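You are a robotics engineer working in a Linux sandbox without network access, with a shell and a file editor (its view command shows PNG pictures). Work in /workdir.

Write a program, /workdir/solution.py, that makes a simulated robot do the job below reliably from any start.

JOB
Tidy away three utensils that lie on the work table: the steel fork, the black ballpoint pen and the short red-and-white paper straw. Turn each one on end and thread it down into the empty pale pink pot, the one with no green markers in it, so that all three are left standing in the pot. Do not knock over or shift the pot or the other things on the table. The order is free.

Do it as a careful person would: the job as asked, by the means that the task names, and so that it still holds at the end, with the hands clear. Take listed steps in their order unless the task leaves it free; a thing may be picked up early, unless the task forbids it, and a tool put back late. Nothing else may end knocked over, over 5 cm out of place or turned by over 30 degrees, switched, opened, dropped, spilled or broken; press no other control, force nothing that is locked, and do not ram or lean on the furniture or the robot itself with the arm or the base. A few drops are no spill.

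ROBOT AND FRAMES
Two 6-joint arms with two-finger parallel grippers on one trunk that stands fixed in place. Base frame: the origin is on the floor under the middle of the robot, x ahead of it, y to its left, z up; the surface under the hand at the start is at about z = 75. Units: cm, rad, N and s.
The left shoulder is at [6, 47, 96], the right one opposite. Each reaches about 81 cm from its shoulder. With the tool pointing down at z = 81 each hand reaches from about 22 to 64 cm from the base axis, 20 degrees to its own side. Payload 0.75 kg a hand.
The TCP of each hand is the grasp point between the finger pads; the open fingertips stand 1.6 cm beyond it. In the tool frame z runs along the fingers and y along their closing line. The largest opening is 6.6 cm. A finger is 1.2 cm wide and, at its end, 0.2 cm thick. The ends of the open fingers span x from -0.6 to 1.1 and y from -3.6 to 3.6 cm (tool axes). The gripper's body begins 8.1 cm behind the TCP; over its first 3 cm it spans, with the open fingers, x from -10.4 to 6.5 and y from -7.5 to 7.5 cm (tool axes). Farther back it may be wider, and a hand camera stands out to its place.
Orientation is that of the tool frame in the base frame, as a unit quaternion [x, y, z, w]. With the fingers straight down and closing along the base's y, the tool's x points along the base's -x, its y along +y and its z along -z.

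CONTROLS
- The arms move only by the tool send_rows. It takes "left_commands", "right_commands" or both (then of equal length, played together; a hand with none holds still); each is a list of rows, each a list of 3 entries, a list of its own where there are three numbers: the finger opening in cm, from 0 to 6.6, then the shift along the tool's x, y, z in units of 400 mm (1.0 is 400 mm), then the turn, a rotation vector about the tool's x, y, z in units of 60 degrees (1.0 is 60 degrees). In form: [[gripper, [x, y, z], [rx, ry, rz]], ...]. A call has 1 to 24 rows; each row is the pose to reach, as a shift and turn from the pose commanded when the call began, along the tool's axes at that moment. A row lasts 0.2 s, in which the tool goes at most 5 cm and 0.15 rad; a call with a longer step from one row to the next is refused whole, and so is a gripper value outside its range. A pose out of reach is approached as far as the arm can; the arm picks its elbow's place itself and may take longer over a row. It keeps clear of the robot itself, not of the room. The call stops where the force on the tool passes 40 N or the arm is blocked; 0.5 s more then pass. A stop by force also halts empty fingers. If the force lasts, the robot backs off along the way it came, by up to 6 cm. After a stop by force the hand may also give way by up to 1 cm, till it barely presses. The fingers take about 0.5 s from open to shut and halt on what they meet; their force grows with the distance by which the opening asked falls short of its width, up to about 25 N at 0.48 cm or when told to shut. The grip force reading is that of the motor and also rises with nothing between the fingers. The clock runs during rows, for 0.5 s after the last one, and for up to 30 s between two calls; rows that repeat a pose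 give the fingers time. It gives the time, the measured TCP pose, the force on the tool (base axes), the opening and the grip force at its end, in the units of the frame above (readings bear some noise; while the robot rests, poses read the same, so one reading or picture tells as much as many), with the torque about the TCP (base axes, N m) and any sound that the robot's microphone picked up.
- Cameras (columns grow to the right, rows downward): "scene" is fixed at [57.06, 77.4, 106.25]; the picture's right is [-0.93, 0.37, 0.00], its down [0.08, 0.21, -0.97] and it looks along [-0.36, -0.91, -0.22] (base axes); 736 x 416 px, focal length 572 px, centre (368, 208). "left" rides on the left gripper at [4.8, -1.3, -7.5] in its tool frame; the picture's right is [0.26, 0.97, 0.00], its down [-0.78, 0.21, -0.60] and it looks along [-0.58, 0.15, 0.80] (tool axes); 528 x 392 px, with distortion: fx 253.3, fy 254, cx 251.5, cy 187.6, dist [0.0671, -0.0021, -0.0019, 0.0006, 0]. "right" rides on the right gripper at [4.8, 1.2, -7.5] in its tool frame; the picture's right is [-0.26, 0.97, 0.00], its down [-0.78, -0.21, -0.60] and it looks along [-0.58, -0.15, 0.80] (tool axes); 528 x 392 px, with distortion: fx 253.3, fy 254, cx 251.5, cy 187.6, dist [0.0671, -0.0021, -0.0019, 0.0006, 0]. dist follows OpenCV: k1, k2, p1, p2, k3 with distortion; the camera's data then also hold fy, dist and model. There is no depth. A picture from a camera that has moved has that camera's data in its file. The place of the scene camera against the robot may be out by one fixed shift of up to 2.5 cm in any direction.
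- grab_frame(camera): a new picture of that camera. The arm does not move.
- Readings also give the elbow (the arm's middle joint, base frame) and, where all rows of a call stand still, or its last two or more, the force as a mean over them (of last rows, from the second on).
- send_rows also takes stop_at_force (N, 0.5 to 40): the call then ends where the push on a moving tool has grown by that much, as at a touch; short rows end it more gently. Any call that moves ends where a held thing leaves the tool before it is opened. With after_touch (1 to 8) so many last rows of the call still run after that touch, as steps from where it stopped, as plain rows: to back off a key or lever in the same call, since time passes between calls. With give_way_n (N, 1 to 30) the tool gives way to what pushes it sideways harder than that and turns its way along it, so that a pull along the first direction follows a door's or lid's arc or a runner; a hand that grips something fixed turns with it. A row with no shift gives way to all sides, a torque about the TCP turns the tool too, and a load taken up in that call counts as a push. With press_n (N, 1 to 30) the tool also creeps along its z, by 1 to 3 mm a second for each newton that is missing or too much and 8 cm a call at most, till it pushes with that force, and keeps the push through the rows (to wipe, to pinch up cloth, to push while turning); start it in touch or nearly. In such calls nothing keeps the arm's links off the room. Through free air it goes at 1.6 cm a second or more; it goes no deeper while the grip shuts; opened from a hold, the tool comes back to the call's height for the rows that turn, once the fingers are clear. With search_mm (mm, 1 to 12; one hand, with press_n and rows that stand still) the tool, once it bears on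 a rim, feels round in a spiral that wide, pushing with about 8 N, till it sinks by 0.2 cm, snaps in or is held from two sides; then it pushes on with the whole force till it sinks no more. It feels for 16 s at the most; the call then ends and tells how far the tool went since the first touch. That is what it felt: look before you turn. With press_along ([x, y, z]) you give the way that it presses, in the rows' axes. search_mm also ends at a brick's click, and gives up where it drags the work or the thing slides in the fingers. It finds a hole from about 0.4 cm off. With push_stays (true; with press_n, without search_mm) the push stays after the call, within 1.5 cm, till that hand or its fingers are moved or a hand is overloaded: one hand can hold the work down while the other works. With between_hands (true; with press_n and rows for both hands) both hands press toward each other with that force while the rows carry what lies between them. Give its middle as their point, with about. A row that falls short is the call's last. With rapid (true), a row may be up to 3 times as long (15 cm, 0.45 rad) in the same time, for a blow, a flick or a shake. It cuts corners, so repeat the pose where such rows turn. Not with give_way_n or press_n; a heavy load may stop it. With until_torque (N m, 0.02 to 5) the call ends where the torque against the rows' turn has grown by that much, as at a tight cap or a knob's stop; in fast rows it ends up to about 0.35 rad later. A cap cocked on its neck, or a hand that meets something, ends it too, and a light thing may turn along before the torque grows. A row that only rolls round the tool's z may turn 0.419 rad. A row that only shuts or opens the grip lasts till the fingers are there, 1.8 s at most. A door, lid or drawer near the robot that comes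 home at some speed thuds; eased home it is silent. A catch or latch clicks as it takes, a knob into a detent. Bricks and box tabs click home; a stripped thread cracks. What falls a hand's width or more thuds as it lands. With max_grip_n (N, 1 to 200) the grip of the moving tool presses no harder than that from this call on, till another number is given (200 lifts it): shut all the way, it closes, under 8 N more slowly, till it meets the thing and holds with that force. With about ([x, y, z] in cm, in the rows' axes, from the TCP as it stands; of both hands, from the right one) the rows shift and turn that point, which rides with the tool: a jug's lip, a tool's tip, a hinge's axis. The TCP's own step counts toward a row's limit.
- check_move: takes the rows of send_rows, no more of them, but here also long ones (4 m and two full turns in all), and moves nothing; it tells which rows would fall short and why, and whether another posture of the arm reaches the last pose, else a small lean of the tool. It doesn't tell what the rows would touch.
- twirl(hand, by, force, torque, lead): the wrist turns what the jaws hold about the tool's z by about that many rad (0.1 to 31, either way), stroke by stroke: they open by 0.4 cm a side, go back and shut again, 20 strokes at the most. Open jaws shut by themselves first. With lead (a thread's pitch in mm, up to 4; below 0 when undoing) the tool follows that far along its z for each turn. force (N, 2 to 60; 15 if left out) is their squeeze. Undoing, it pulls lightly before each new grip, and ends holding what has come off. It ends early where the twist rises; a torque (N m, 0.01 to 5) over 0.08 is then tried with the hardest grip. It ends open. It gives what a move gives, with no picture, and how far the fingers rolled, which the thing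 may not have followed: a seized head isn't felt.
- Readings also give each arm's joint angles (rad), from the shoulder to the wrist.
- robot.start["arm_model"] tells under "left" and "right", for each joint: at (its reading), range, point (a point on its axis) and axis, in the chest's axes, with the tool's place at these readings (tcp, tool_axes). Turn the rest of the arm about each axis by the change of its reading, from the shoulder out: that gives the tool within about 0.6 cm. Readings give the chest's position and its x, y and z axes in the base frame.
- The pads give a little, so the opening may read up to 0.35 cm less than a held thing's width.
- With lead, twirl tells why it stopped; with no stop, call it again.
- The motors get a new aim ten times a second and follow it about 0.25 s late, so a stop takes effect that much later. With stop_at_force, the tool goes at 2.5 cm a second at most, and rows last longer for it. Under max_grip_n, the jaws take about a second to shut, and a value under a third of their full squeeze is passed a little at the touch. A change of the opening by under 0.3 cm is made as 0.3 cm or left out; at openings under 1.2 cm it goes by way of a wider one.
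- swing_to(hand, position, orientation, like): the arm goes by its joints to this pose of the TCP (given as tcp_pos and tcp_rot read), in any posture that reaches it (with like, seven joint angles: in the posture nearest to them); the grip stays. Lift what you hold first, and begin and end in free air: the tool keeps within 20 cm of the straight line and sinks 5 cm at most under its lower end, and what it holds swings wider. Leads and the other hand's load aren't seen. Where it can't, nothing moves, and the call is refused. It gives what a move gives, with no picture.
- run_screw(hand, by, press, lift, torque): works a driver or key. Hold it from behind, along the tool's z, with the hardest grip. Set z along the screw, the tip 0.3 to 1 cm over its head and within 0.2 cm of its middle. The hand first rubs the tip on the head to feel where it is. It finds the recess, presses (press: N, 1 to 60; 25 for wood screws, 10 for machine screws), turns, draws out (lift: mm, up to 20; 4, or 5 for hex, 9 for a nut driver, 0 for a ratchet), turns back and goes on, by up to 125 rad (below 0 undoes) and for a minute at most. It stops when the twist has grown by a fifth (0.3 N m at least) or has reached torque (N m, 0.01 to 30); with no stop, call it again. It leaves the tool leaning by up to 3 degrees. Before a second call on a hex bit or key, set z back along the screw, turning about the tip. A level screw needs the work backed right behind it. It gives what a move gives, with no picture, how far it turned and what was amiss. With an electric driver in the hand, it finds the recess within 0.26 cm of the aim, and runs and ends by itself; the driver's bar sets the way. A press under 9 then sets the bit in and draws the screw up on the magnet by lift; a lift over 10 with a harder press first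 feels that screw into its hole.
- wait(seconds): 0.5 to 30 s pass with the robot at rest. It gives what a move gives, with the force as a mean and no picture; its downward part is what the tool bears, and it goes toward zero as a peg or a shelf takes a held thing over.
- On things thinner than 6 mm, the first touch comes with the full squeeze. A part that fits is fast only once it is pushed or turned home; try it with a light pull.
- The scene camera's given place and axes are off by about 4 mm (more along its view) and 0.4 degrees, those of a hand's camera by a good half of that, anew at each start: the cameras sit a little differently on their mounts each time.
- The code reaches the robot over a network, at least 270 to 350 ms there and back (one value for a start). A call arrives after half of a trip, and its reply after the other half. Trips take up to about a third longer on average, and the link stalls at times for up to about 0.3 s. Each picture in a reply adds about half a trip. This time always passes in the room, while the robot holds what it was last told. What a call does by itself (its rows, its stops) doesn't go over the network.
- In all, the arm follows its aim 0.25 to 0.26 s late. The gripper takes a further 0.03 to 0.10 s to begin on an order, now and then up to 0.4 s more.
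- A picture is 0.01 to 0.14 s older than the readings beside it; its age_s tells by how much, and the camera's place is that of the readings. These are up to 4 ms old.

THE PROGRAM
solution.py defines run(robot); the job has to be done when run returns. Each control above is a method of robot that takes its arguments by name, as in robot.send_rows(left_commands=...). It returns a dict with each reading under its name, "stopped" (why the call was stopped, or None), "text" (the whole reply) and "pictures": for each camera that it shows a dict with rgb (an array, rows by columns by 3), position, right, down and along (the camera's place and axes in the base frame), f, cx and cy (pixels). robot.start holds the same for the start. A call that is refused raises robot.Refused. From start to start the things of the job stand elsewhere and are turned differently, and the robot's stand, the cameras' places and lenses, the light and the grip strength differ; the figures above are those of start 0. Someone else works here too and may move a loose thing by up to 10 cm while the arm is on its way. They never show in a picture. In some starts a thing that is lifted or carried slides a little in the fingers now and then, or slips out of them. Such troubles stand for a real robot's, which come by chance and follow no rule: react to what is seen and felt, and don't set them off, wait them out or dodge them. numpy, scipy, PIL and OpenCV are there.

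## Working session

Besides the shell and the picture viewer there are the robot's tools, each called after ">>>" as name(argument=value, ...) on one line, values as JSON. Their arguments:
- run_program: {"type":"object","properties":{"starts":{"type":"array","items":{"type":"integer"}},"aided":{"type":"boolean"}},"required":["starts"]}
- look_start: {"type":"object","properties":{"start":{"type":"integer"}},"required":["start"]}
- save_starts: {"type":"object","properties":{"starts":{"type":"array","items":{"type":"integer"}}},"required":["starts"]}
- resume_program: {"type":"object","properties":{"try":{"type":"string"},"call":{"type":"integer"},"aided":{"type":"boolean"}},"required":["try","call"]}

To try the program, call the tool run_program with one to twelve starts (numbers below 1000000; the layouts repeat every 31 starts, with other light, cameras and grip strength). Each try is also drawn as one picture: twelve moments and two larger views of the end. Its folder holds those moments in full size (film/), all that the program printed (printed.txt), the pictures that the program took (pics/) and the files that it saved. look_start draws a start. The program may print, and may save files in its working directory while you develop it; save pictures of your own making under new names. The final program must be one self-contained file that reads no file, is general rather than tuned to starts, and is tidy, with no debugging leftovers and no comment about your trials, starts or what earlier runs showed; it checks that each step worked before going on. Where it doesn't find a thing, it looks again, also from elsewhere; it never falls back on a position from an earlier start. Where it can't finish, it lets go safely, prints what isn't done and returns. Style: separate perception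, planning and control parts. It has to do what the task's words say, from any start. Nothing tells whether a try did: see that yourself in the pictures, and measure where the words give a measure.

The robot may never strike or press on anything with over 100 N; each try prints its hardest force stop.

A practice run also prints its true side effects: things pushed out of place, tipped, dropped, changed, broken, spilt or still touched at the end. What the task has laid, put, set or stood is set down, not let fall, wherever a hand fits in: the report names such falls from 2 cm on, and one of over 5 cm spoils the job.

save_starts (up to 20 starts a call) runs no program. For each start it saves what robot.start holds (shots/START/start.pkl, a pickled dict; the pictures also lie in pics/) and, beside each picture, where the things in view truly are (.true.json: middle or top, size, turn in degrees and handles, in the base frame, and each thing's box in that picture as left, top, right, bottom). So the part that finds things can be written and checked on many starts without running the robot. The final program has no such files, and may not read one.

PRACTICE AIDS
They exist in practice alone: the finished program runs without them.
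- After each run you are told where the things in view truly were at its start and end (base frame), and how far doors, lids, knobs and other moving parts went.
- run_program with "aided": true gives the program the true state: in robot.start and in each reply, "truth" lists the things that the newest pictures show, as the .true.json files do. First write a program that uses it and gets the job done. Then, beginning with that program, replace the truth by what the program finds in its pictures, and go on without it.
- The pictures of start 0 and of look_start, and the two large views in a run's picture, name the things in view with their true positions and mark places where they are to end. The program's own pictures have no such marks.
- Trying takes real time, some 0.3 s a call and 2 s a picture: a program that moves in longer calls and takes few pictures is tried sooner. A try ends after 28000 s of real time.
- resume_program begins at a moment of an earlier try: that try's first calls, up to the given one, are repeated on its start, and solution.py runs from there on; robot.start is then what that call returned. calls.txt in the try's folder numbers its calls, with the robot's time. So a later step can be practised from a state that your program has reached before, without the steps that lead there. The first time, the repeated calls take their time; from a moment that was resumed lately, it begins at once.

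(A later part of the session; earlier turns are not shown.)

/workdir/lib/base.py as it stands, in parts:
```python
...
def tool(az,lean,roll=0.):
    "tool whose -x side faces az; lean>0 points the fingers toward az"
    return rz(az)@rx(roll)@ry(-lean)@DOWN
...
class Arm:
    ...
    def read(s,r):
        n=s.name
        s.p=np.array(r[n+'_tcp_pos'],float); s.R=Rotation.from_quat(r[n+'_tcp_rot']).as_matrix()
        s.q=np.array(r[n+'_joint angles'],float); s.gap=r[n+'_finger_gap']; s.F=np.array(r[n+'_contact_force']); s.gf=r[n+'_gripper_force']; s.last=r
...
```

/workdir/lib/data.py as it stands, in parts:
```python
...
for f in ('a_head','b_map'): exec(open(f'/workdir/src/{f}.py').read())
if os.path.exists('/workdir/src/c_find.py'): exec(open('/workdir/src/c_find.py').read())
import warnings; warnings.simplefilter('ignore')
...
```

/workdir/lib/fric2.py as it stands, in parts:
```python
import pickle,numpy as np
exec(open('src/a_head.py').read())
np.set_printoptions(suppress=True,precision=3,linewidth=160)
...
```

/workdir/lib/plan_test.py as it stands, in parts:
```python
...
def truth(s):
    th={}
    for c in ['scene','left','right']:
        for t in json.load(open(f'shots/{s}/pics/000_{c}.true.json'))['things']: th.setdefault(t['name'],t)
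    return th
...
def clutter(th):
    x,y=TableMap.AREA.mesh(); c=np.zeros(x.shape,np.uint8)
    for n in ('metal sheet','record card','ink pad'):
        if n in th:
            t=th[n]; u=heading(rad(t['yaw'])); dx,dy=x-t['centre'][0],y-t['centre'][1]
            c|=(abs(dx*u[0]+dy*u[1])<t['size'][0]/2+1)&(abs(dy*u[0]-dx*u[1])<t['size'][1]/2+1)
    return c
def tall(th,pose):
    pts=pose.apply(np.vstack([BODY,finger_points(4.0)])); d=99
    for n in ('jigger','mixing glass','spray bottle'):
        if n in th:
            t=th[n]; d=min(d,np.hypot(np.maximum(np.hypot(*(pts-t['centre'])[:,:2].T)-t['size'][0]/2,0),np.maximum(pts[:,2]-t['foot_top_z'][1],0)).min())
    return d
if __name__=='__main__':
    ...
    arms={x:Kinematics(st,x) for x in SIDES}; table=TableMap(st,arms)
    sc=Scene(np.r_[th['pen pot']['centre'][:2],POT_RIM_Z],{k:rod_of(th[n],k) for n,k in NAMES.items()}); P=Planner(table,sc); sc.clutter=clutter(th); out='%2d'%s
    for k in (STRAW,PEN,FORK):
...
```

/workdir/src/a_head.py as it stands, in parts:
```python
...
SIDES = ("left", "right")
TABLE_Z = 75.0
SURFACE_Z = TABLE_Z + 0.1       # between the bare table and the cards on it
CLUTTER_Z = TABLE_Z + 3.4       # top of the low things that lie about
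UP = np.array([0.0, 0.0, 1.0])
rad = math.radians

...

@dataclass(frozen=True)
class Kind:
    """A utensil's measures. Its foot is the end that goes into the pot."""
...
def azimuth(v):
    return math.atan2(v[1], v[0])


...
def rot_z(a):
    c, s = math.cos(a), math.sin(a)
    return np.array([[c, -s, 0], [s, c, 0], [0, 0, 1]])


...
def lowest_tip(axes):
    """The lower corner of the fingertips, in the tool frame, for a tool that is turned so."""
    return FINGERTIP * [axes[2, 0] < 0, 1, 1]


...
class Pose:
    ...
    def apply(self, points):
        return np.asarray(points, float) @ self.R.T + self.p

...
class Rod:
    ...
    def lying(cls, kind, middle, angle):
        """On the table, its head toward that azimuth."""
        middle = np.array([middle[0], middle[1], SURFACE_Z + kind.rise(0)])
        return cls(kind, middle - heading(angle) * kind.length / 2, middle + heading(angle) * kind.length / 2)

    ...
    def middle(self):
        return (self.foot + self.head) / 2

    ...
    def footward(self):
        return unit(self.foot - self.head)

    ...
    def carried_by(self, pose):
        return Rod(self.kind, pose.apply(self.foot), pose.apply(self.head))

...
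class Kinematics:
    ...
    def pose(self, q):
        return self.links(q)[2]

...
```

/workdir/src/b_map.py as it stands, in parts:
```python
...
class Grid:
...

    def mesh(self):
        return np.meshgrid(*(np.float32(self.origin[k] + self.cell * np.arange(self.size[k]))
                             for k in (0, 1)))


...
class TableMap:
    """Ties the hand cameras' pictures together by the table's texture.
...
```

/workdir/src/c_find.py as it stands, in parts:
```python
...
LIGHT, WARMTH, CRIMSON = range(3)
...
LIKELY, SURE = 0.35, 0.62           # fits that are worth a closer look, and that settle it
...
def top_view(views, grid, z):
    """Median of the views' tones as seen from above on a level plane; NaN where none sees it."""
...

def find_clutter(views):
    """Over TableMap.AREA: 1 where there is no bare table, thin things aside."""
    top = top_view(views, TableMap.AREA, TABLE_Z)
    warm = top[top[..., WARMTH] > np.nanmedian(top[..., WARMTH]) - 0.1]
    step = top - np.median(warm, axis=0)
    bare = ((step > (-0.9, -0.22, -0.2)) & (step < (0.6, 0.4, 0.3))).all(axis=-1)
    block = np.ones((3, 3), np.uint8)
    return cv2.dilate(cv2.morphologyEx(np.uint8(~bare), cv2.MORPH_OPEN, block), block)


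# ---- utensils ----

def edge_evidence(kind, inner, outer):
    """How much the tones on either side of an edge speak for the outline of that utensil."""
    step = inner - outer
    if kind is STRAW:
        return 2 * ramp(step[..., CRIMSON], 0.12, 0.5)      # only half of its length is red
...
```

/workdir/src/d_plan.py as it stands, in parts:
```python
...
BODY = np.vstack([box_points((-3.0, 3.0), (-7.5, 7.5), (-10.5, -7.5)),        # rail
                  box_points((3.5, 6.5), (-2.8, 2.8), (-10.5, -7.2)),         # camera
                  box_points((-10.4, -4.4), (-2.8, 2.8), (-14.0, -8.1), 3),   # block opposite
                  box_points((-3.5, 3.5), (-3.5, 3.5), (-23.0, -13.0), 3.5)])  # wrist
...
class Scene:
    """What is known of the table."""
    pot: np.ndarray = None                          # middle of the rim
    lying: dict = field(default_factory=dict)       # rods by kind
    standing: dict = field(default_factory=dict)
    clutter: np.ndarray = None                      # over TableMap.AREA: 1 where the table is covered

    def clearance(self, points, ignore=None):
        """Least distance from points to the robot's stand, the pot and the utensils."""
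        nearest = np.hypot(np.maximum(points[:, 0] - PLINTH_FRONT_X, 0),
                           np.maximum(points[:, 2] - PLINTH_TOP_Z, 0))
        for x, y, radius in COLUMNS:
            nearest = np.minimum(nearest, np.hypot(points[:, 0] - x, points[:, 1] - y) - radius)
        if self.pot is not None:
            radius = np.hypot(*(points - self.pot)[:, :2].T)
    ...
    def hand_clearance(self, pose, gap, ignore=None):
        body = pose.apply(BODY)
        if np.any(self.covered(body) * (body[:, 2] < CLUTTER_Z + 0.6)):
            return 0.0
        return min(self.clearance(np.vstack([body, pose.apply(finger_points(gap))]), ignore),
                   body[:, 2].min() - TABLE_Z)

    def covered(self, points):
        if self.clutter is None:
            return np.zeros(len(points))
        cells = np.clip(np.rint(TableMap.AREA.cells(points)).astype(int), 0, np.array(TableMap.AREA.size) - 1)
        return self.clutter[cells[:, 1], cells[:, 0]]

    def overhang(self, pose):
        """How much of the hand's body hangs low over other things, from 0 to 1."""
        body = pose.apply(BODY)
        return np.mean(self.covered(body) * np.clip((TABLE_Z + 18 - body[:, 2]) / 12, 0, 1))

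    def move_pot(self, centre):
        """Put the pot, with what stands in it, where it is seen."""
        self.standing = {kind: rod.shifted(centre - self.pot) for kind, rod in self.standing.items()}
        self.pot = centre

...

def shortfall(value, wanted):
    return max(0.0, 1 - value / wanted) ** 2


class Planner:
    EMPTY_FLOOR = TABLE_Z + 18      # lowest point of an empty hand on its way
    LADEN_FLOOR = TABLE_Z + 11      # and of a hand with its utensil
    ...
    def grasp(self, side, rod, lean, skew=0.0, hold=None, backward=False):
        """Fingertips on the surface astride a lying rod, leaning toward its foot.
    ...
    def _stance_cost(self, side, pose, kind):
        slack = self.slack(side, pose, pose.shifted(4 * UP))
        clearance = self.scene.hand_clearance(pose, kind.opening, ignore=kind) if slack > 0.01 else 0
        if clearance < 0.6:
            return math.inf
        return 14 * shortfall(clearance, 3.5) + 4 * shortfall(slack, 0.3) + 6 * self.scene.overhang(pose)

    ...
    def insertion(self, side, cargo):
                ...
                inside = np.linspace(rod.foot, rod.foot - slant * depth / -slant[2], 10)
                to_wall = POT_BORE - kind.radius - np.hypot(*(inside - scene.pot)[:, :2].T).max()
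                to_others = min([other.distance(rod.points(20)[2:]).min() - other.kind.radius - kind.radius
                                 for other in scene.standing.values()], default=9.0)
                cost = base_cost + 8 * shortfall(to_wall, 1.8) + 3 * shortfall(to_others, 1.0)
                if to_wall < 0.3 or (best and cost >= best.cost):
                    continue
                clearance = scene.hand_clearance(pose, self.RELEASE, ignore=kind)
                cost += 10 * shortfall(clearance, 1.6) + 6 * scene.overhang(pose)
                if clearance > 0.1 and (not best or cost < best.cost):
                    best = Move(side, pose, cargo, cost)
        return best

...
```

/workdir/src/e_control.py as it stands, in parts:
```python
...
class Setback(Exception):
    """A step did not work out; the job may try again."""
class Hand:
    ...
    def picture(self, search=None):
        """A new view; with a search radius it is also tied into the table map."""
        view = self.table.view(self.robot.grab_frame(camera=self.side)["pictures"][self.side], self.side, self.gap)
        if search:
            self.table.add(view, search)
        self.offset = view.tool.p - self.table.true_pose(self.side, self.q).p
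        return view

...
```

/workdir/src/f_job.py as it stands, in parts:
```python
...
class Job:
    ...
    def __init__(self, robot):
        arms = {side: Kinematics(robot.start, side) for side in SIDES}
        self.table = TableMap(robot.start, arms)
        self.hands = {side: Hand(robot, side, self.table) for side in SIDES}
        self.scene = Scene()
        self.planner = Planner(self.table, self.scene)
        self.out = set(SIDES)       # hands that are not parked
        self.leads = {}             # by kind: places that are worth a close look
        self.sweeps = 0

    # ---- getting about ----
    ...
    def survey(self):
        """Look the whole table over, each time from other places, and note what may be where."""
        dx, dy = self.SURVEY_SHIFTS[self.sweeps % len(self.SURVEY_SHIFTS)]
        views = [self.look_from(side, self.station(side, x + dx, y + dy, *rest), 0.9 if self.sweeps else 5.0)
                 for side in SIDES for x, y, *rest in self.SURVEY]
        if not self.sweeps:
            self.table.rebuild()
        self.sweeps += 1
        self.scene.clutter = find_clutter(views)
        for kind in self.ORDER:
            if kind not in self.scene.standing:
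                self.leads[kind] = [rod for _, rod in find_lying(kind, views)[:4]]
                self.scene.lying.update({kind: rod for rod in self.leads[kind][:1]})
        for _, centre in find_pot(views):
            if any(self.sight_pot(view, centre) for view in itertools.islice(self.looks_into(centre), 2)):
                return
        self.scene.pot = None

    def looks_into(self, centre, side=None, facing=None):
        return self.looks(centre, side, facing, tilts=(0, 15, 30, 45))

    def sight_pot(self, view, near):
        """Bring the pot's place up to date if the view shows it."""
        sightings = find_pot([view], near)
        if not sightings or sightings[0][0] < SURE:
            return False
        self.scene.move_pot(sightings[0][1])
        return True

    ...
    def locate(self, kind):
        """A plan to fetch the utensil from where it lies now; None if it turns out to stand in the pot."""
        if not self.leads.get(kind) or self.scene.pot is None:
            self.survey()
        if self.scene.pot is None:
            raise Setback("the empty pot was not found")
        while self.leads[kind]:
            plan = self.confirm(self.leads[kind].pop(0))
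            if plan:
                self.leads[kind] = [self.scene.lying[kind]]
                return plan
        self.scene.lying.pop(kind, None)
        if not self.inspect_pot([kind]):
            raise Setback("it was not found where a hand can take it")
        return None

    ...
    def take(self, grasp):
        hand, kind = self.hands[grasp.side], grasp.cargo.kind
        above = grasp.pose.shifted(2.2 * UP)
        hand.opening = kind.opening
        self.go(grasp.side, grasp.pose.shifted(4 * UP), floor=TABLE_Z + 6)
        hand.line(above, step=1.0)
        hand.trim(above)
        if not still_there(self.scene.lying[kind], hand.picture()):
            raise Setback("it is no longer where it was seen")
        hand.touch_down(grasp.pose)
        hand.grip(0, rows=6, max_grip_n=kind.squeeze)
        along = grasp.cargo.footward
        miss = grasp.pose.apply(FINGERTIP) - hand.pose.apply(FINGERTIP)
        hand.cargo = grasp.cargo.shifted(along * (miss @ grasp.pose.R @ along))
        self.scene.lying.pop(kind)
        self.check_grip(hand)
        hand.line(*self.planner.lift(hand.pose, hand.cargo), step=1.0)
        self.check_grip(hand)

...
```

View /workdir/v/a.png

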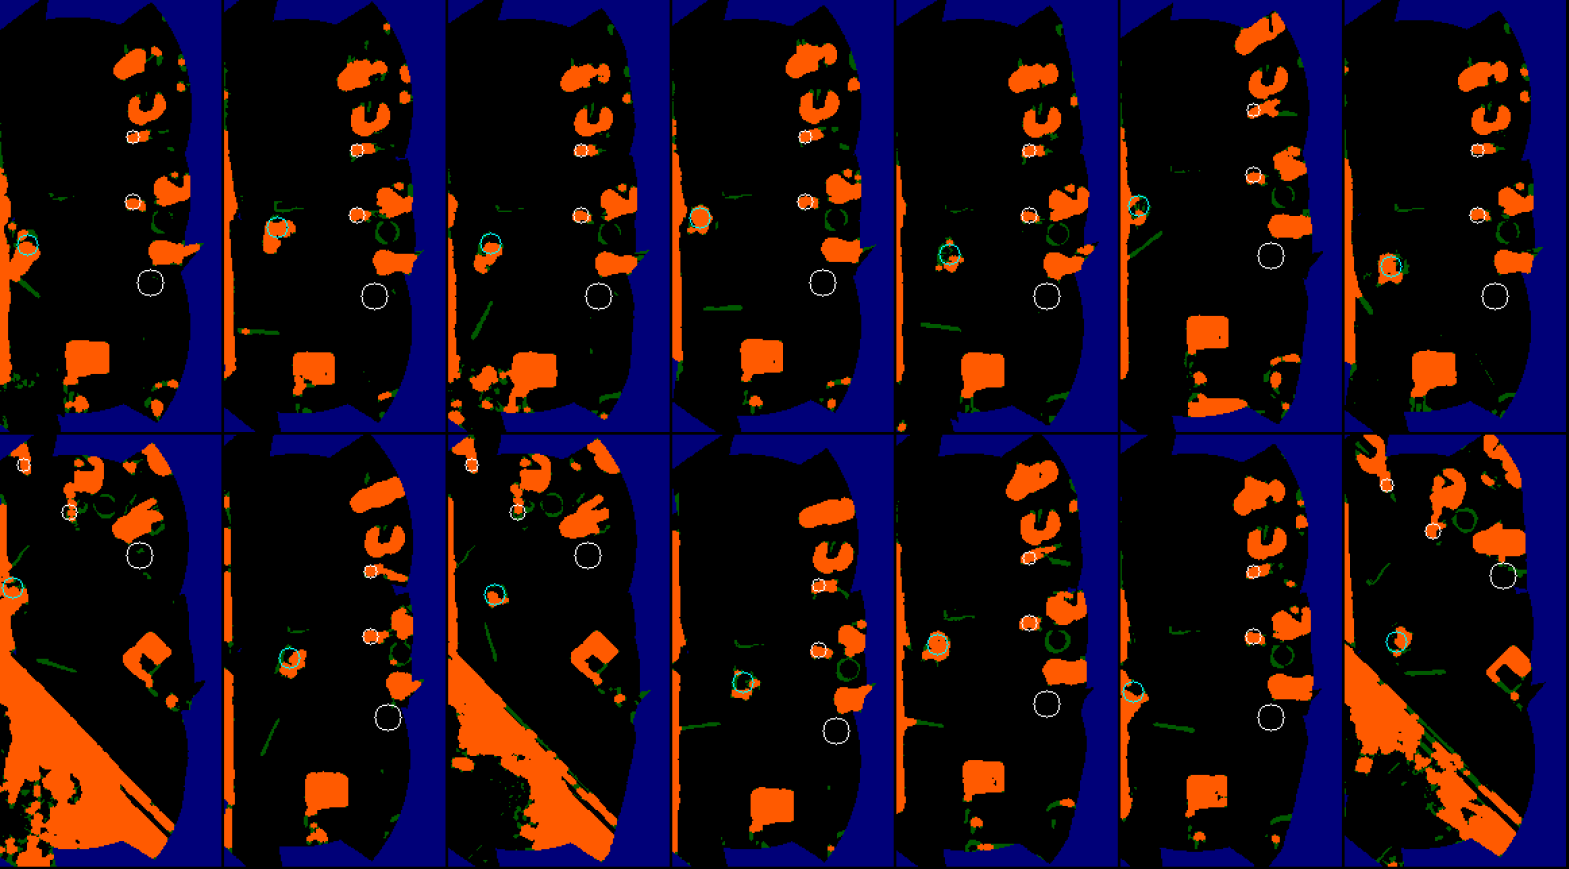

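```bash
cd /workdir; python - <<'E'
s=open('src/c_find.py').read()
a=s.index('def find_clutter('); b=s.index('# ---- utensils ----')
s=s[:a]+'''def find_clutter(views):
    """Two masks over TableMap.AREA, thin things aside: where there is no bare table, and
    where something dark stands that may be tall."""
    top = top_view(views, TableMap.AREA, TABLE_Z + 0.5)
    step = top - np.median(top[top[..., WARMTH] > np.nanmedian(top[..., WARMTH]) - 0.1], axis=0)
    bare = ((step > (-0.9, -0.22, -0.2)) & (step < (0.6, 0.4, 0.3))).all(axis=-1)
    block = np.ones((3, 3), np.uint8)
    covered = cv2.dilate(cv2.morphologyEx(np.uint8(~bare), cv2.MORPH_OPEN, block), block)
    dark = cv2.morphologyEx(np.uint8(step[..., LIGHT] < -0.28), cv2.MORPH_OPEN,
                            cv2.getStructuringElement(cv2.MORPH_CROSS, (3, 3)))
    patches = cv2.connectedComponents(dark)[1]
    shade_or_floor = np.isin(patches, patches[:, :2])
    return covered > 0, (dark > 0) & ~shade_or_floor


'''+s[b:]
open('src/c_find.py','w').write(s)
s=open('src/d_plan.py').read()
s=s.replace('''    clutter: np.ndarray = None                      # over TableMap.AREA: 1 where the table is covered
''','''    clutter: np.ndarray = None                      # over TableMap.AREA: where there is no bare table
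    elbow_room: np.ndarray = None                   # and the distance to what may be tall

    def set_clutter(self, covered, tall):
        """Take in the clutter masks, without the pot and its shadow."""
        if self.pot is not None:
            x, y = TableMap.AREA.mesh()
            tall = tall & (np.hypot(x - self.pot[0], y - self.pot[1]) > 13)
        self.clutter = covered
        self.elbow_room = cv2.distanceTransform(np.uint8(~tall), cv2.DIST_L2, 5) * TableMap.AREA.cell
''')
a=s.index('    def covered('); b=s.index('    def move_pot(')
s=s[:a]+'''    def covered(self, points):
        if self.clutter is None:
            return np.zeros(len(points), bool)
        return TableMap.AREA.lookup(self.clutter, points)

    def crowding(self, pose):
        """The cost of having the hand's body low over other things, or close to tall ones."""
        body = pose.apply(BODY)
        overhang = np.mean(self.covered(body) * np.clip((TABLE_Z + 18 - body[:, 2]) / 12, 0, 1))
        room = np.hypot(TableMap.AREA.lookup(self.elbow_room, body), np.maximum(body[:, 2] - TALL_Z, 0))
        return 6 * overhang + 20 * shortfall(room.min(), 5.0)

'''+s[b:]
s=s.replace("np.any(self.covered(body) * (body","np.any(self.covered(body) & (body")
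s=s.replace("6 * self.scene.overhang(pose)","self.scene.crowding(pose)").replace("6 * scene.overhang(pose)","scene.crowding(pose)")
s=s.replace('''def shortfall(value, wanted):
    return max(0.0, 1 - value / wanted) ** 2


''','')
s=s.replace('''@dataclass
class Scene:''','''def shortfall(value, wanted):
    return max(0.0, 1 - value / wanted) ** 2


@dataclass
class Scene:''')
open('src/d_plan.py','w').write(s)
s=open('src/b_map.py').read()
s=s.replace('''    def mesh(self):''','''    def lookup(self, raster, places):
        cells = np.clip(np.rint(self.cells(places)).astype(int), 0, np.subtract(self.size, 1))
        return raster[cells[:, 1], cells[:, 0]]

    def mesh(self):''')
open('src/b_map.py','w').write(s)
s=open('src/a_head.py').read()
s=s.replace("CLUTTER_Z = TABLE_Z + 3.4       # top of the low things that lie about\n","CLUTTER_Z = TABLE_Z + 3.4       # top of the low things that lie about\nTALL_Z = TABLE_Z + 12           # and of the cups and bottles within reach\n")
open('src/a_head.py','w').write(s)
s=open('src/f_job.py').read()
s=s.replace('''        self.scene.clutter = find_clutter(views)
''','')
s=s.replace('''        for _, centre in find_pot(views):
            if any(self.sight_pot(view, centre) for view in itertools.islice(self.looks_into(centre), 2)):
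                return
        self.scene.pot = None
''','''        if not any(self.sight_pot(view, centre) for _, centre in find_pot(views)
                   for view in itertools.islice(self.looks_into(centre), 2)):
            raise Setback("the empty pot was not found")
        self.scene.set_clutter(*find_clutter(views))
        self.leads = leads
''')
s=s.replace('''        for kind in self.ORDER:
            if kind not in self.scene.standing:
                self.leads[kind] = [rod for _, rod in find_lying(kind, views)[:4]]
                self.scene.lying.update({kind: rod for rod in self.leads[kind][:1]})
''','''        leads = {kind: [rod for _, rod in find_lying(kind, views)[:4]]
                 for kind in self.ORDER if kind not in self.scene.standing}
        self.scene.lying = {kind: rods[0] for kind, rods in leads.items() if rods}
''')
s=s.replace('''        if not self.leads.get(kind) or self.scene.pot is None:
            self.survey()
        if self.scene.pot is None:
            raise Setback("the empty pot was not found")
''','''        if not self.leads.get(kind):
            self.survey()
''')
s=s.replace('''        if not still_there(self.scene.lying[kind], hand.picture()):
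            raise Setback("it is no longer where it was seen")
''','''        rod, doubted = self.scene.lying[kind], self.doubted.pop(kind, None)
        looked_twice = doubted is not None and np.linalg.norm(doubted.middle - rod.middle) < 1
        if not looked_twice and presence(rod, hand.picture()) < SURE:
            self.doubted[kind] = rod
            raise Setback("it seems to have been moved")
''')
s=s.replace("        self.sweeps = 0\n","        self.doubted = {}           # by kind: a place that looked empty from between the fingers\n        self.sweeps = 0\n")
open('src/f_job.py','w').write(s)
s=open('lib/plan_test.py').read()
s=s.replace("sc.clutter=clutter(th);","sc.set_clutter(*clutter(th));")
s=s.replace("    return c\n","""    t=np.zeros(x.shape,bool)
    for n,(p,r,h) in talls(th).items():
        if n!='glass': t|=np.hypot(x-p[0],y-p[1])<r
    return c>0,t
def talls(th):
    f=th['fork']; R=rot_z(rad(f['yaw']))[:2,:2]
    return {n:(R@(np.array(c)-[45.1,-8.5])+f['centre'][:2],r,h) for n,c,r,h in (('jigger',(67.3,-5.2),2.0,83.5),('glass',(74.1,24.6),4.25,91.4),('spray',(67.5,-29.4),1.6,85.6),('amber',(77,11),4,95))}
""")
a=s.index("    for n in ('jigger','mixing glass'"); b=s.index("    return d")
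s=s[:a]+"    for p,r,h in talls(th).values(): d=min(d,np.hypot(np.maximum(np.hypot(*(pts[:,:2]-p).T)-r,0),np.maximum(pts[:,2]-h,0)).min())\n"+s[b:]
open('lib/plan_test.py','w').write(s)
E
cat > exp/dev.py <<'E'


# ---- development harness ----
import pickle, time
np.set_printoptions(suppress=True, linewidth=200, precision=2)
LOG=[]; NOTES=open('notes.txt','w'); SPY=[None]
TRUE_NAMES={'straw':'paper straw','pen':'ballpoint pen','fork':'fork'}
def note(*a):
    print('%3d'%SPY[0].n,*a,file=NOTES,flush=True)
class Spy:
    def __init__(s,robot): s.robot=robot; s.start=robot.start; s.Refused=robot.Refused; s.truth={}; s.when={}; s.n=0; SPY[0]=s; s.see(robot.start); s.last=None
    def see(s,r):
        for t in r.get('truth') or []:
            if t['name'] in ('fork','ballpoint pen','paper straw','pen pot','instruction card','record card','used glove','jigger','scent strip'):
                old=s.truth.get(t['name'])
                s.truth[t['name']]=t; s.when[t['name']]=s.n
                if old and t['name'] in ('pen pot','instruction card','record card','used glove','jigger') and np.linalg.norm(np.subtract(old['centre'],t['centre']))>0.15: note('MOVED',t['name'],old['centre'],t['centre'])
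    def __getattr__(s,name):
        def call(**kw):
            r=getattr(s.robot,name)(**kw); s.n+=1; s.see(r); s.last=r
            if name=='grab_frame':
                pic=dict(r['pictures'][kw['camera']])
                LOG.append(dict(n=s.n,cam=kw['camera'],pic=pic,truth=dict(s.truth),when=dict(s.when),gap=getattr(s,'gaps',{}).get(kw['camera'],6.6)))
            elif 'left_finger_gap' in r: s.gaps={k:r[k+'_finger_gap'] for k in SIDES}
            if r.get('stopped'): note(name,'STOPPED',r['stopped'])
            if r.get('sound') or 'sound' in r.get('text','').lower(): note(name,'SOUND',[l for l in r['text'].split('\n') if 'sound' in l.lower()])
            return r
        return call
def brief(t): return t and (t['centre'],t.get('yaw'),t.get('tilt'),t.get('foot_top_z'))
def held(hand,tag):
    s=SPY[0]; cargo=hand.cargo; name=TRUE_NAMES[cargo.kind.name]; t=s.truth.get(name)
    if LOG: LOG[-1].update(tag=tag,kind=cargo.kind.name,cargo=(cargo.foot,cargo.head))
    if t is None or s.when[name]<s.n: note('  ',tag,'gap',hand.gap); return
    rod=cargo.carried_by(hand.pose)
    note('  ',tag,'gap',hand.gap,'true-pred(tool)',hand.pose.R.T@(np.array(t['centre'])-rod.middle),'tilt',t.get('tilt'),'pred %.0f'%math.degrees(math.asin(-rod.footward[2])),'foot z',t['foot_top_z'][0],'pred %.1f'%rod.foot[2])
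def wrap_method(cls,name):
    def deco(f):
        old=getattr(cls,name)
        setattr(cls,name,lambda self,*a,**k: f(old,self,*a,**k))
    return deco
@wrap_method(Hand,'picture')
def _(old,self,search=None):
    v=old(self,search); LOG[-1].update(search=search,tool=(v.tool.p,v.tool.R),camera=(v.camera.p,v.camera.R),view=v)
    if self.cargo: held(self,'carry')
    return v
STEPS=[]
@wrap_method(Hand,'nudge')
def _(old,self,aim,**k):
    tip=lowest_tip(self.read_pose.R); a=self.read_pose.apply(tip); old(self,aim,**k); STEPS.append(self.read_pose.apply(tip)-a)
@wrap_method(Hand,'touch_down')
def _(old,self,goal):
    STEPS.clear(); old(self,goal); tip=lowest_tip(goal.R)
    note('  touch',np.array(STEPS)[:-1,2],'ease',STEPS[-1],'miss',self.pose.apply(tip)-goal.apply(tip))
@wrap_method(Hand,'grip')
def _(old,self,opening,**k):
    if self.cargo and opening>0 and SPY[0].truth: self.picture()
    old(self,opening,**k)
    if opening==0: note('  closed',self.gap)
@wrap_method(Job,'take')
def _(old,self,grasp):
    note('grasp',grasp.cargo.kind.name,grasp.side,'lean %.0f cost %.1f'%(math.degrees(math.asin(-grasp.pose.R[2,0])),grasp.cost)); old(self,grasp)
    if SPY[0].truth: self.hands[grasp.side].picture()
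@wrap_method(Job,'lay')
def _(old,self,hand,pose): note('lay',pose.p); old(self,hand,pose)
@wrap_method(Job,'aim')
def _(old,self,hand):
    move=old(self,hand)
    if move: note('  insert turn %.0f lean %.0f cost %.1f' % (math.degrees(azimuth(move.pose.R[:, 2])), math.degrees(math.acos(-move.pose.R[2, 2])), move.cost))
    return move
_fl,_fs,_fp,_pr=find_lying,find_standing,find_pot,presence
def find_lying(kind,views,near=None):
    f=_fl(kind,views,near); t=SPY[0].truth.get(TRUE_NAMES[kind.name]); LOG[-1].update(tag='look',kind=kind.name)
    note('  lying',kind.name,np.array([x for x,_ in f[:3]]),f[0][1].middle[:2] if f else None,t and t['centre']); return f
def find_standing(kind,pot,views):
    f=_fs(kind,pot,views); LOG[-1].update(tag='inspect'); note('  standing',kind.name,'%.2f'%f[0],f[1].middle,brief(SPY[0].truth.get(TRUE_NAMES[kind.name]))); return f
def find_pot(views,near=None):
    f=_fp(views,near); t=SPY[0].truth.get('pen pot'); note('  pot',np.array([x for x,_ in f]),f[0][1][:2] if f else None,t and t['centre']); return f
def presence(rod,view):
    f=_pr(rod,view); LOG[-1].update(tag='above',kind=rod.kind.name); note('  presence %.2f'%f); return f
def run(robot):
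    robot=Spy(robot)
    try: Job(robot).run()
    finally:
        for e in LOG:
            v=e.pop('view',None)
            if v is not None: e.update(tool=(v.tool.p,v.tool.R),camera=(v.camera.p,v.camera.R))
        start={k:v for k,v in robot.start.items()}
        pickle.dump(LOG,open('log.pkl','wb')); pickle.dump(start,open('start.pkl','wb'))
E
cat > build.sh <<'E'
#!/bin/sh
cd /workdir; cat src/a_head.py src/b_map.py src/c_find.py src/d_plan.py src/e_control.py src/f_job.py $* > solution.py; python -c "import solution"; rm -f notes.txt; wc -l solution.py
E
chmod +x build.sh; ./build.sh exp/dev.py; python lib/plan_test.py | cut -c1-230 | grep -E "SHIFT|NONE|T [0-9]|^ 4"
```

```text
1641 solution.py
 3 | l a25 sk  0 c 5.6 cl2.3; h  -0 b49 c1.8 cl1.0 T13 | l a35 sk-10 c 6.2 cl4.0; h -30 b45 c3.5 cl1.3 T26 | SHIFT r (28.7<99.0) [-12.  -8.] cl0.6 | l a40 sk  0 c 9.0 cl3.1; h -15 b35 c8.5 cl0.6 T26
 4 | l a35 sk-30 c11.3 cl4.2; h  -0 b39 c0.7 cl1.2 T 1 | l a35 sk-10 c 4.8 cl4.0; h  -0 b45 c4.1 cl0.8 T32 | r a35 sk  0 c 7.6 cl4.0; h  30 b40 c7.5 cl1.1 T17
 7 | l a30 sk -0 c 4.5 cl5.0; h  -0 b44 c0.7 cl1.2 T 5 | l a40 sk-10 c 5.4 cl2.4; h  30 b40 c3.2 cl1.3 T32 | l a40 sk  0 c10.2 cl3.1; h  15 b35 c8.5 cl0.6 T19
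 8 | r a35 sk  0 c 7.6 cl4.2; h  -0 b39 c0.7 cl1.2 T 7 | l a30 sk  0 c 7.6 cl4.8; h  15 b44 c6.4 cl0.8 T19 | r a35 sk  0 c10.6 cl4.0; h 120 b40 c10.5 cl1.1 T17
 9 | l a35 sk  0 c 4.7 cl4.2; h  -0 b39 c0.7 cl1.2 T 7 | l a40 sk-10 c 4.4 cl2.9; h -30 b40 c3.2 cl1.3 T30 | r a35 sk  0 c 8.8 cl4.0; h  15 b40 c8.8 cl0.9 T17
10 | r a35 sk  0 c 5.2 cl4.2; h  -0 b39 c0.7 cl1.2 T 6 | r a40 sk -0 c 3.4 cl3.1; h -30 b40 c3.2 cl1.3 T32 | SHIFT r (19.8<35.9) [ 8. 24.] cl3.4 | r a40 sk -0 c 8.7 cl3.2; h -15 b35 c8.5 cl0.6 T30
14 | l a35 sk  0 c 4.6 cl4.2; h  -0 b39 c0.7 cl1.2 T 8 | l a40 sk  0 c 3.4 cl3.1; h  30 b40 c3.2 cl1.3 T33 | r a40 sk  0 c12.0 cl3.1; h  90 b35 c11.7 cl1.0 T19
17 | r a30 sk-10 c 1.8 cl5.0; h  -0 b44 c0.7 cl1.2 T 0 | r a25 sk 10 c 7.5 cl3.0; h -30 b49 c5.4 cl1.1 T28 | SHIFT r (20.7<36.2) [24.  4.] cl3.4 | r a35 sk  0 c 8.7 cl4.1; h  -0 b40 c8.7 cl1.1 T 8
20 | SHIFT l (15.6<16.8) [-20.  20.] cl2.8 | l a40 sk  0 c 0.6 cl3.2; h  -0 b40 c0.5 cl1.4 T26 | l a35 sk -0 c 4.1 cl4.0; h  30 b45 c3.4 cl1.3 T26 | l a40 sk-10 c13.1 cl2.9; h  15 b35 c8.5 cl0.6 T18
22 | l a30 sk  0 c 4.5 cl5.0; h  -0 b44 c0.7 cl1.2 T 6 | l a35 sk-10 c 4.6 cl4.0; h  30 b45 c3.3 cl1.3 T25 | r a30 sk  0 c12.3 cl4.8; h  90 b45 c12.2 cl0.9 T16
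24 | l a35 sk -0 c 4.8 cl4.2; h -15 b39 c0.7 cl1.2 T 6 | l a40 sk  0 c 3.7 cl3.1; h -45 b40 c3.4 cl1.3 T28 | r a40 sk 10 c11.7 cl2.7; h -15 b35 c8.6 cl1.2 T19
25 | r a35 sk -0 c 6.5 cl4.2; h  -0 b39 c0.7 cl1.2 T 8 | l a35 sk -0 c 3.3 cl4.0; h -30 b45 c3.3 cl1.3 T24 | r a30 sk  0 c13.0 cl1.6; h  15 b45 c8.8 cl0.9 T16
27 | l a30 sk -0 c 4.5 cl5.0; h  -0 b44 c0.7 cl1.2 T 8 | l a35 sk  0 c 3.3 cl4.0; h  30 b45 c3.3 cl1.3 T31 | r a25 sk  0 c14.1 cl5.6; h  90 b50 c13.8 cl0.9 T15
28 | l a35 sk-10 c 5.3 cl4.2; h  -0 b39 c0.7 cl1.2 T 7 | l a40 sk -0 c 4.4 cl3.1; h  30 b40 c3.2 cl1.3 T23 | r a25 sk  0 c14.0 cl5.6; h  90 b50 c13.7 cl0.9 T15
30 | r a20 sk -0 c11.2 cl6.5; h  -0 b48 c4.3 cl0.8 T 3 | l a40 sk 10 c 4.9 cl2.6; h -30 b40 c3.2 cl1.3 T40 | r a35 sk  0 c 8.7 cl3.4; h  15 b40 c8.7 cl0.9 T17
```

>>> run_program(starts=[35,48], aided=true)

```text
start 35: the program ran to its end; ended at 391 s after 175 calls; force stops 0; side effects: none; picture: runs/010_start35/film.png
truly, at the start (base frame, cm): fork middle [45.1, -8.5, 75.8], turned 0.0 degrees; pot top [28.4, 0.6, 75.7], turned 109.0 degrees; ballpoint pen middle [35.6, 34.3, 75.4], turned 178.0 degrees; paper straw middle [60.4, 12.4, 75.6], turned 64.0 degrees; pen pot middle [28.4, 0.6, 79.4], turned 109.0 degrees; used glove middle [54.1, 24.8, 76.4]; scent menu middle [57.0, 24.7, 75.1], turned -88.0 degrees; metal sheet middle [58.3, 17.4, 75.0], turned -89.0 degrees; ink pad middle [51.0, 52.5, 75.8], turned -90.0 degrees; instruction card middle [58.5, 11.3, 75.2], turned -90.0 degrees; scent menu middle [59.0, 12.0, 75.1], turned -91.0 degrees; record card middle [54.8, -3.6, 75.1], turned -88.0 degrees; mixing glass middle [74.1, 24.6, 83.2], turned -90.0 degrees; rubber stamp middle [44.5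, 63.5, 78.9], turned -90.0 degrees
truly, at the end (base frame, cm): fork middle [30.7, 1.8, 83.1], turned -172.0 degrees; pot top [28.4, 0.6, 75.7], turned 109.0 degrees; ballpoint pen middle [30.1, 0.3, 82.3], turned 5.0 degrees; paper straw middle [29.7, -0.3, 80.6], turned -11.0 degrees; ink pad middle [51.0, 52.5, 75.8], turned -90.0 degrees; gift card middle [56.0, 64.5, 75.0], turned -86.0 degrees
truly, parts that move: dial turns from 0 (shut) to 355 (open) degrees: 0 at the start, 0 to 0 on the way, 0 at the end; spray button slides from 0 (shut) to 4 (open) mm: -0 at the start, -0 to -0 on the way, -0 at the end
straw: it is not between the fingers
straw: it is not between the fingers
fork: it is not between the fingers
All three stand in the pot.

start 48: the program ran to its end; ended at 352 s after 148 calls; force stops 0; side effects: none; picture: runs/010_start48/film.png
truly, at the start (base frame, cm): fork middle [25.9, -37.9, 75.8], turned -45.0 degrees; pot top [35.5, -20.9, 75.7], turned -166.0 degrees; ballpoint pen middle [33.9, -3.5, 75.4], turned -107.0 degrees; paper straw middle [44.4, -33.8, 75.6], turned -32.0 degrees; pen pot middle [35.5, -20.9, 79.4], turned -166.0 degrees; record card middle [36.2, -41.3, 75.1], turned -133.0 degrees; jigger middle [43.9, -51.3, 79.3], turned -135.0 degrees; instruction card middle [49.3, -33.3, 75.2], turned -135.0 degrees; scent menu middle [50.2, -33.3, 75.1], turned -136.0 degrees; metal sheet middle [53.5, -29.0, 75.0], turned -134.0 degrees; scent strip middle [54.7, -41.8, 75.2], turned 50.0 degrees; wipe sachet middle [40.7, -59.5, 75.1], turned 127.0 degrees; crumpled tissue middle [48.6, -56.1, 76.3]; spray button middle [26.9, -68.5, 85.4], slid to -0.0 (shut 0.0, open 0.4); used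 glove middle [55.8, -20.7, 76.4]; spray head middle [26.9, -68.5, 80.1], turned -95.0 degrees
truly, at the end (base frame, cm): fork middle [36.8, -23.2, 83.1], turned 135.0 degrees; pot top [35.5, -20.9, 75.7], turned -166.0 degrees; ballpoint pen middle [37.3, -21.4, 82.4], turned 3.0 degrees; paper straw middle [36.8, -20.6, 80.5], turned 11.0 degrees; spray button middle [26.9, -68.5, 85.4], slid to -0.0 (shut 0.0, open 0.4); spray head middle [26.9, -68.5, 80.1], turned -95.0 degrees; jigger middle [43.9, -51.3, 79.3], turned -135.0 degrees; record card middle [36.2, -41.3, 75.1], turned -133.0 degrees; spray bottle middle [26.9, -68.5, 79.0], turned -95.0 degrees; wipe sachet middle [40.7, -59.5, 75.1], turned 127.0 degrees; crumpled tissue middle [48.6, -56.1, 76.3]; scent strip middle [47.4, -66.2, 77.0], turned 158.0 degrees; scent strip middle [46.8, -69.3, 78.1], turned -166.0 degrees; pen pot middle [35.5, -20.9, 79.4], turned -166.0 degrees; dish with the vanilla bean strip middle [50.0, -66.0, 76.5], turned -135.0 degrees; instruction card middle [49.3, -33.3, 75.2], turned -135.0 degrees
truly, parts that move: spray button slides from 0 (shut) to 4 (open) mm: -0 at the start, -0 to -0 on the way, -0 at the end
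pen: it is not between the fingers
All three stand in the pot.
```

```bash
cd /workdir && ls && ls runs | tail -20 && wc -l src/*.py && cat runs/010_start35/notes.txt | head -150
```

```text
build.sh
exp
lib
pics
runs
sheet.py
shots
solution.py
src
start0
tool_list.py
v
004_start21
005_start8
006_start12
007_start13
008_start0
008_start3
009_start32
009_start35
009_start36
009_start37
009_start38
009_start41
009_start47
009_start48
009_start51
009_start56
009_start57
009_start61
010_start35
010_start48
  257 src/a_head.py
  306 src/b_map.py
  241 src/c_find.py
  331 src/d_plan.py
  154 src/e_control.py
  264 src/f_job.py
 1553 total
 35   lying straw [0.91 0.91 0.55] [60.8  11.83] [60.4, 12.4, 75.6]
 35   lying pen [0.98 0.98 0.66] [36.28 34.09] [35.6, 34.3, 75.4]
 35   lying fork [0.67 0.51 0.47] [45.11 -8.71] [45.1, -8.5, 75.8]
 35   pot [0.92 0.58 0.48] [28.88  0.3 ] [28.4, 0.6, 79.4]
 38   pot [0.99] [28.87  0.3 ] [28.4, 0.6, 79.4]
 40   lying straw [1.05 1.05 0.35] [61.04 12.21] [60.4, 12.4, 75.6]
 40 grasp straw left lean 35 cost 13.9
 45   presence 1.00
 48   touch [0.02] ease [ 0.1  -0.13  0.09] miss [ 0.32 -0.27  0.82]
 49   closed 0.0
 54   lying straw [1.02 1.02] [60.88 11.89] [60.4, 12.4, 75.6]
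 56   lying straw [1.06 1.06 0.4 ] [61.07 12.26] [60.4, 12.4, 75.6]
 56 grasp straw left lean 35 cost 13.8
 61   presence 1.00
 65   touch [-0.13 -0.04] ease [ 0.16 -0.1   0.05] miss [ 0.45 -0.16  0.51]
 66   closed 0.0
 71   lying straw [1.02 1.02] [61.15 12.28] [60.5, 12.4, 75.6]
 73   lying straw [1.04 1.04] [61.14 12.24] [60.5, 12.4, 75.6]
 73 grasp straw left lean 35 cost 13.9
 76   presence 1.00
 81   touch [-0.3  -0.15 -0.01] ease [ 0.12 -0.16  0.06] miss [ 0.02 -0.1   0.17]
 82 MOVED instruction card [58.5, 11.3, 75.2] [58.4, 11.1, 75.2]
 82   closed 0.65
 84    carry gap 0.65 true-pred(tool) [ 0.01 -0.27  0.07] tilt 47 pred -0 foot z 77.9 pred 78.6
 87    carry gap 0.65 true-pred(tool) [-0.59 -0.09  0.38] tilt 71 pred 60 foot z 85.2 pred 86.1
 87   pot [0.99] [28.9   0.22] [28.4, 0.6, 79.4]
 87   insert turn -0 lean 39 cost 1.0
 92    carry gap 0.65 true-pred(tool) [-0.6  -0.27  0.37] tilt 80 pred 74 foot z 75.7 pred 76.5
 96   pot [0.97 0.35] [28.96  0.26] [28.4, 0.6, 79.4]
 96   standing straw 1.05 [30.39  0.   80.41] ([29.8, 0.2, 80.6], -1.0, 74, [75.6, 85.5])
 99   lying pen [0.99 0.97 0.46] [36.32 34.  ] [35.6, 34.3, 75.4]
 99 grasp pen left lean 35 cost 2.2
103   presence 0.82
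112   touch [-0.2  -0.13 -0.13 -0.14 -0.16 -0.14 -0.01] ease [ 0.13 -0.05  0.03] miss [ 0.55 -0.26 -0.14]
113   closed 0.68
115    carry gap 0.68 true-pred(tool) [ 0.41  0.52 -0.36] tilt 4 pred -1 foot z 78.3 pred 78.9
119    carry gap 0.68 true-pred(tool) [-0.29 -0.2   0.12] tilt 62 pred 60 foot z 87.0 pred 87.5
119   pot [0.97] [28.96  0.18] [28.4, 0.6, 79.4]
119   insert turn -0 lean 39 cost 2.2
122    carry gap 0.68 true-pred(tool) [-0.2  -0.26  0.12] tilt 76 pred 74 foot z 75.7 pred 76.1
126   pot [0.96 0.37 0.36] [28.97  0.26] [28.4, 0.6, 79.4]
126   standing pen 0.92 [31.55  0.75 83.1 ] ([29.9, 1.0, 82.2], 11.0, 60, [75.6, 88.9])
126   standing straw 1.17 [30.41 -0.13 80.41] ([29.8, 0.2, 80.6], -3.0, 85, [75.7, 85.4])
130   lying fork [0.84 0.6  0.41] [45.1  -8.63] [45.1, -8.5, 75.8]
130 grasp fork right lean 35 cost 4.3
134   presence 0.82
138   touch [-0.19 -0.03] ease [ 0.08 -0.05  0.1 ] miss [0.24 0.27 0.66]
139 MOVED record card [54.8, -3.6, 75.1] [54.8, -3.4, 75.1]
139   closed 0.0
144   lying fork [0.79 0.43 0.43] [45.18 -8.56] [45.2, -8.4, 75.7]
144 grasp fork right lean 40 cost 4.3
147   presence 0.80
154   touch [-0.13 -0.11 -0.12 -0.24 -0.02] ease [0.16 0.07 0.11] miss [-0.   -0.02 -0.05]
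155 MOVED record card [54.8, -3.4, 75.1] [54.9, -3.0, 75.1]
155   closed 0.72
157    carry gap 0.72 true-pred(tool) [0.01 0.38 0.07] tilt 1 pred 4 foot z 78.1 pred 78.3
161    carry gap 0.72 true-pred(tool) [-0.47 -0.28  0.11] tilt 65 pred 69 foot z 92.5 pred 92.9
161   pot [0.93 0.45] [28.87  0.3 ] [28.4, 0.6, 79.4]
161   insert turn 15 lean 35 cost 3.3
164    carry gap 0.72 true-pred(tool) [-0.34 -0.39  0.11] tilt 75 pred 80 foot z 75.8 pred 76.1
168   pot [0.97 0.38 0.38] [28.96  0.26] [28.4, 0.6, 79.4]
168   standing pen 0.87 [31.62  0.3  83.13] ([30.1, 0.3, 82.3], 5.0, 61, [75.6, 89.0])
168   standing straw 1.15 [30.88 -0.4  80.5 ] ([29.7, -0.3, 80.6], -11.0, 80, [75.7, 85.5])
168   standing fork 0.73 [31.41  1.54 83.63] ([30.7, 1.8, 83.1], -172.0, 50, [75.6, 90.6])
172   pot [0.91 0.36] [28.9   0.34] [28.4, 0.6, 79.4]
172   standing pen 0.72 [30.67  0.12 82.16] ([30.1, 0.3, 82.3], 5.0, 61, [75.6, 89.0])
172   standing straw 1.11 [30.46 -0.96 80.55] ([29.7, -0.3, 80.6], -11.0, 80, [75.7, 85.5])
172   standing fork 0.55 [26.44  2.11 84.49] ([30.7, 1.8, 83.1], -172.0, 50, [75.6, 90.6])
174   pot [0.92 0.37] [28.89  0.31] [28.4, 0.6, 79.4]
174   standing pen 0.90 [30.86  0.1  82.35] ([30.1, 0.3, 82.3], 5.0, 61, [75.6, 89.0])
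174   standing straw 1.11 [30.48 -0.5  80.54] ([29.7, -0.3, 80.6], -11.0, 80, [75.7, 85.5])
174   standing fork 0.82 [31.33  1.6  83.63] ([30.7, 1.8, 83.1], -172.0, 50, [75.6, 90.6])
```

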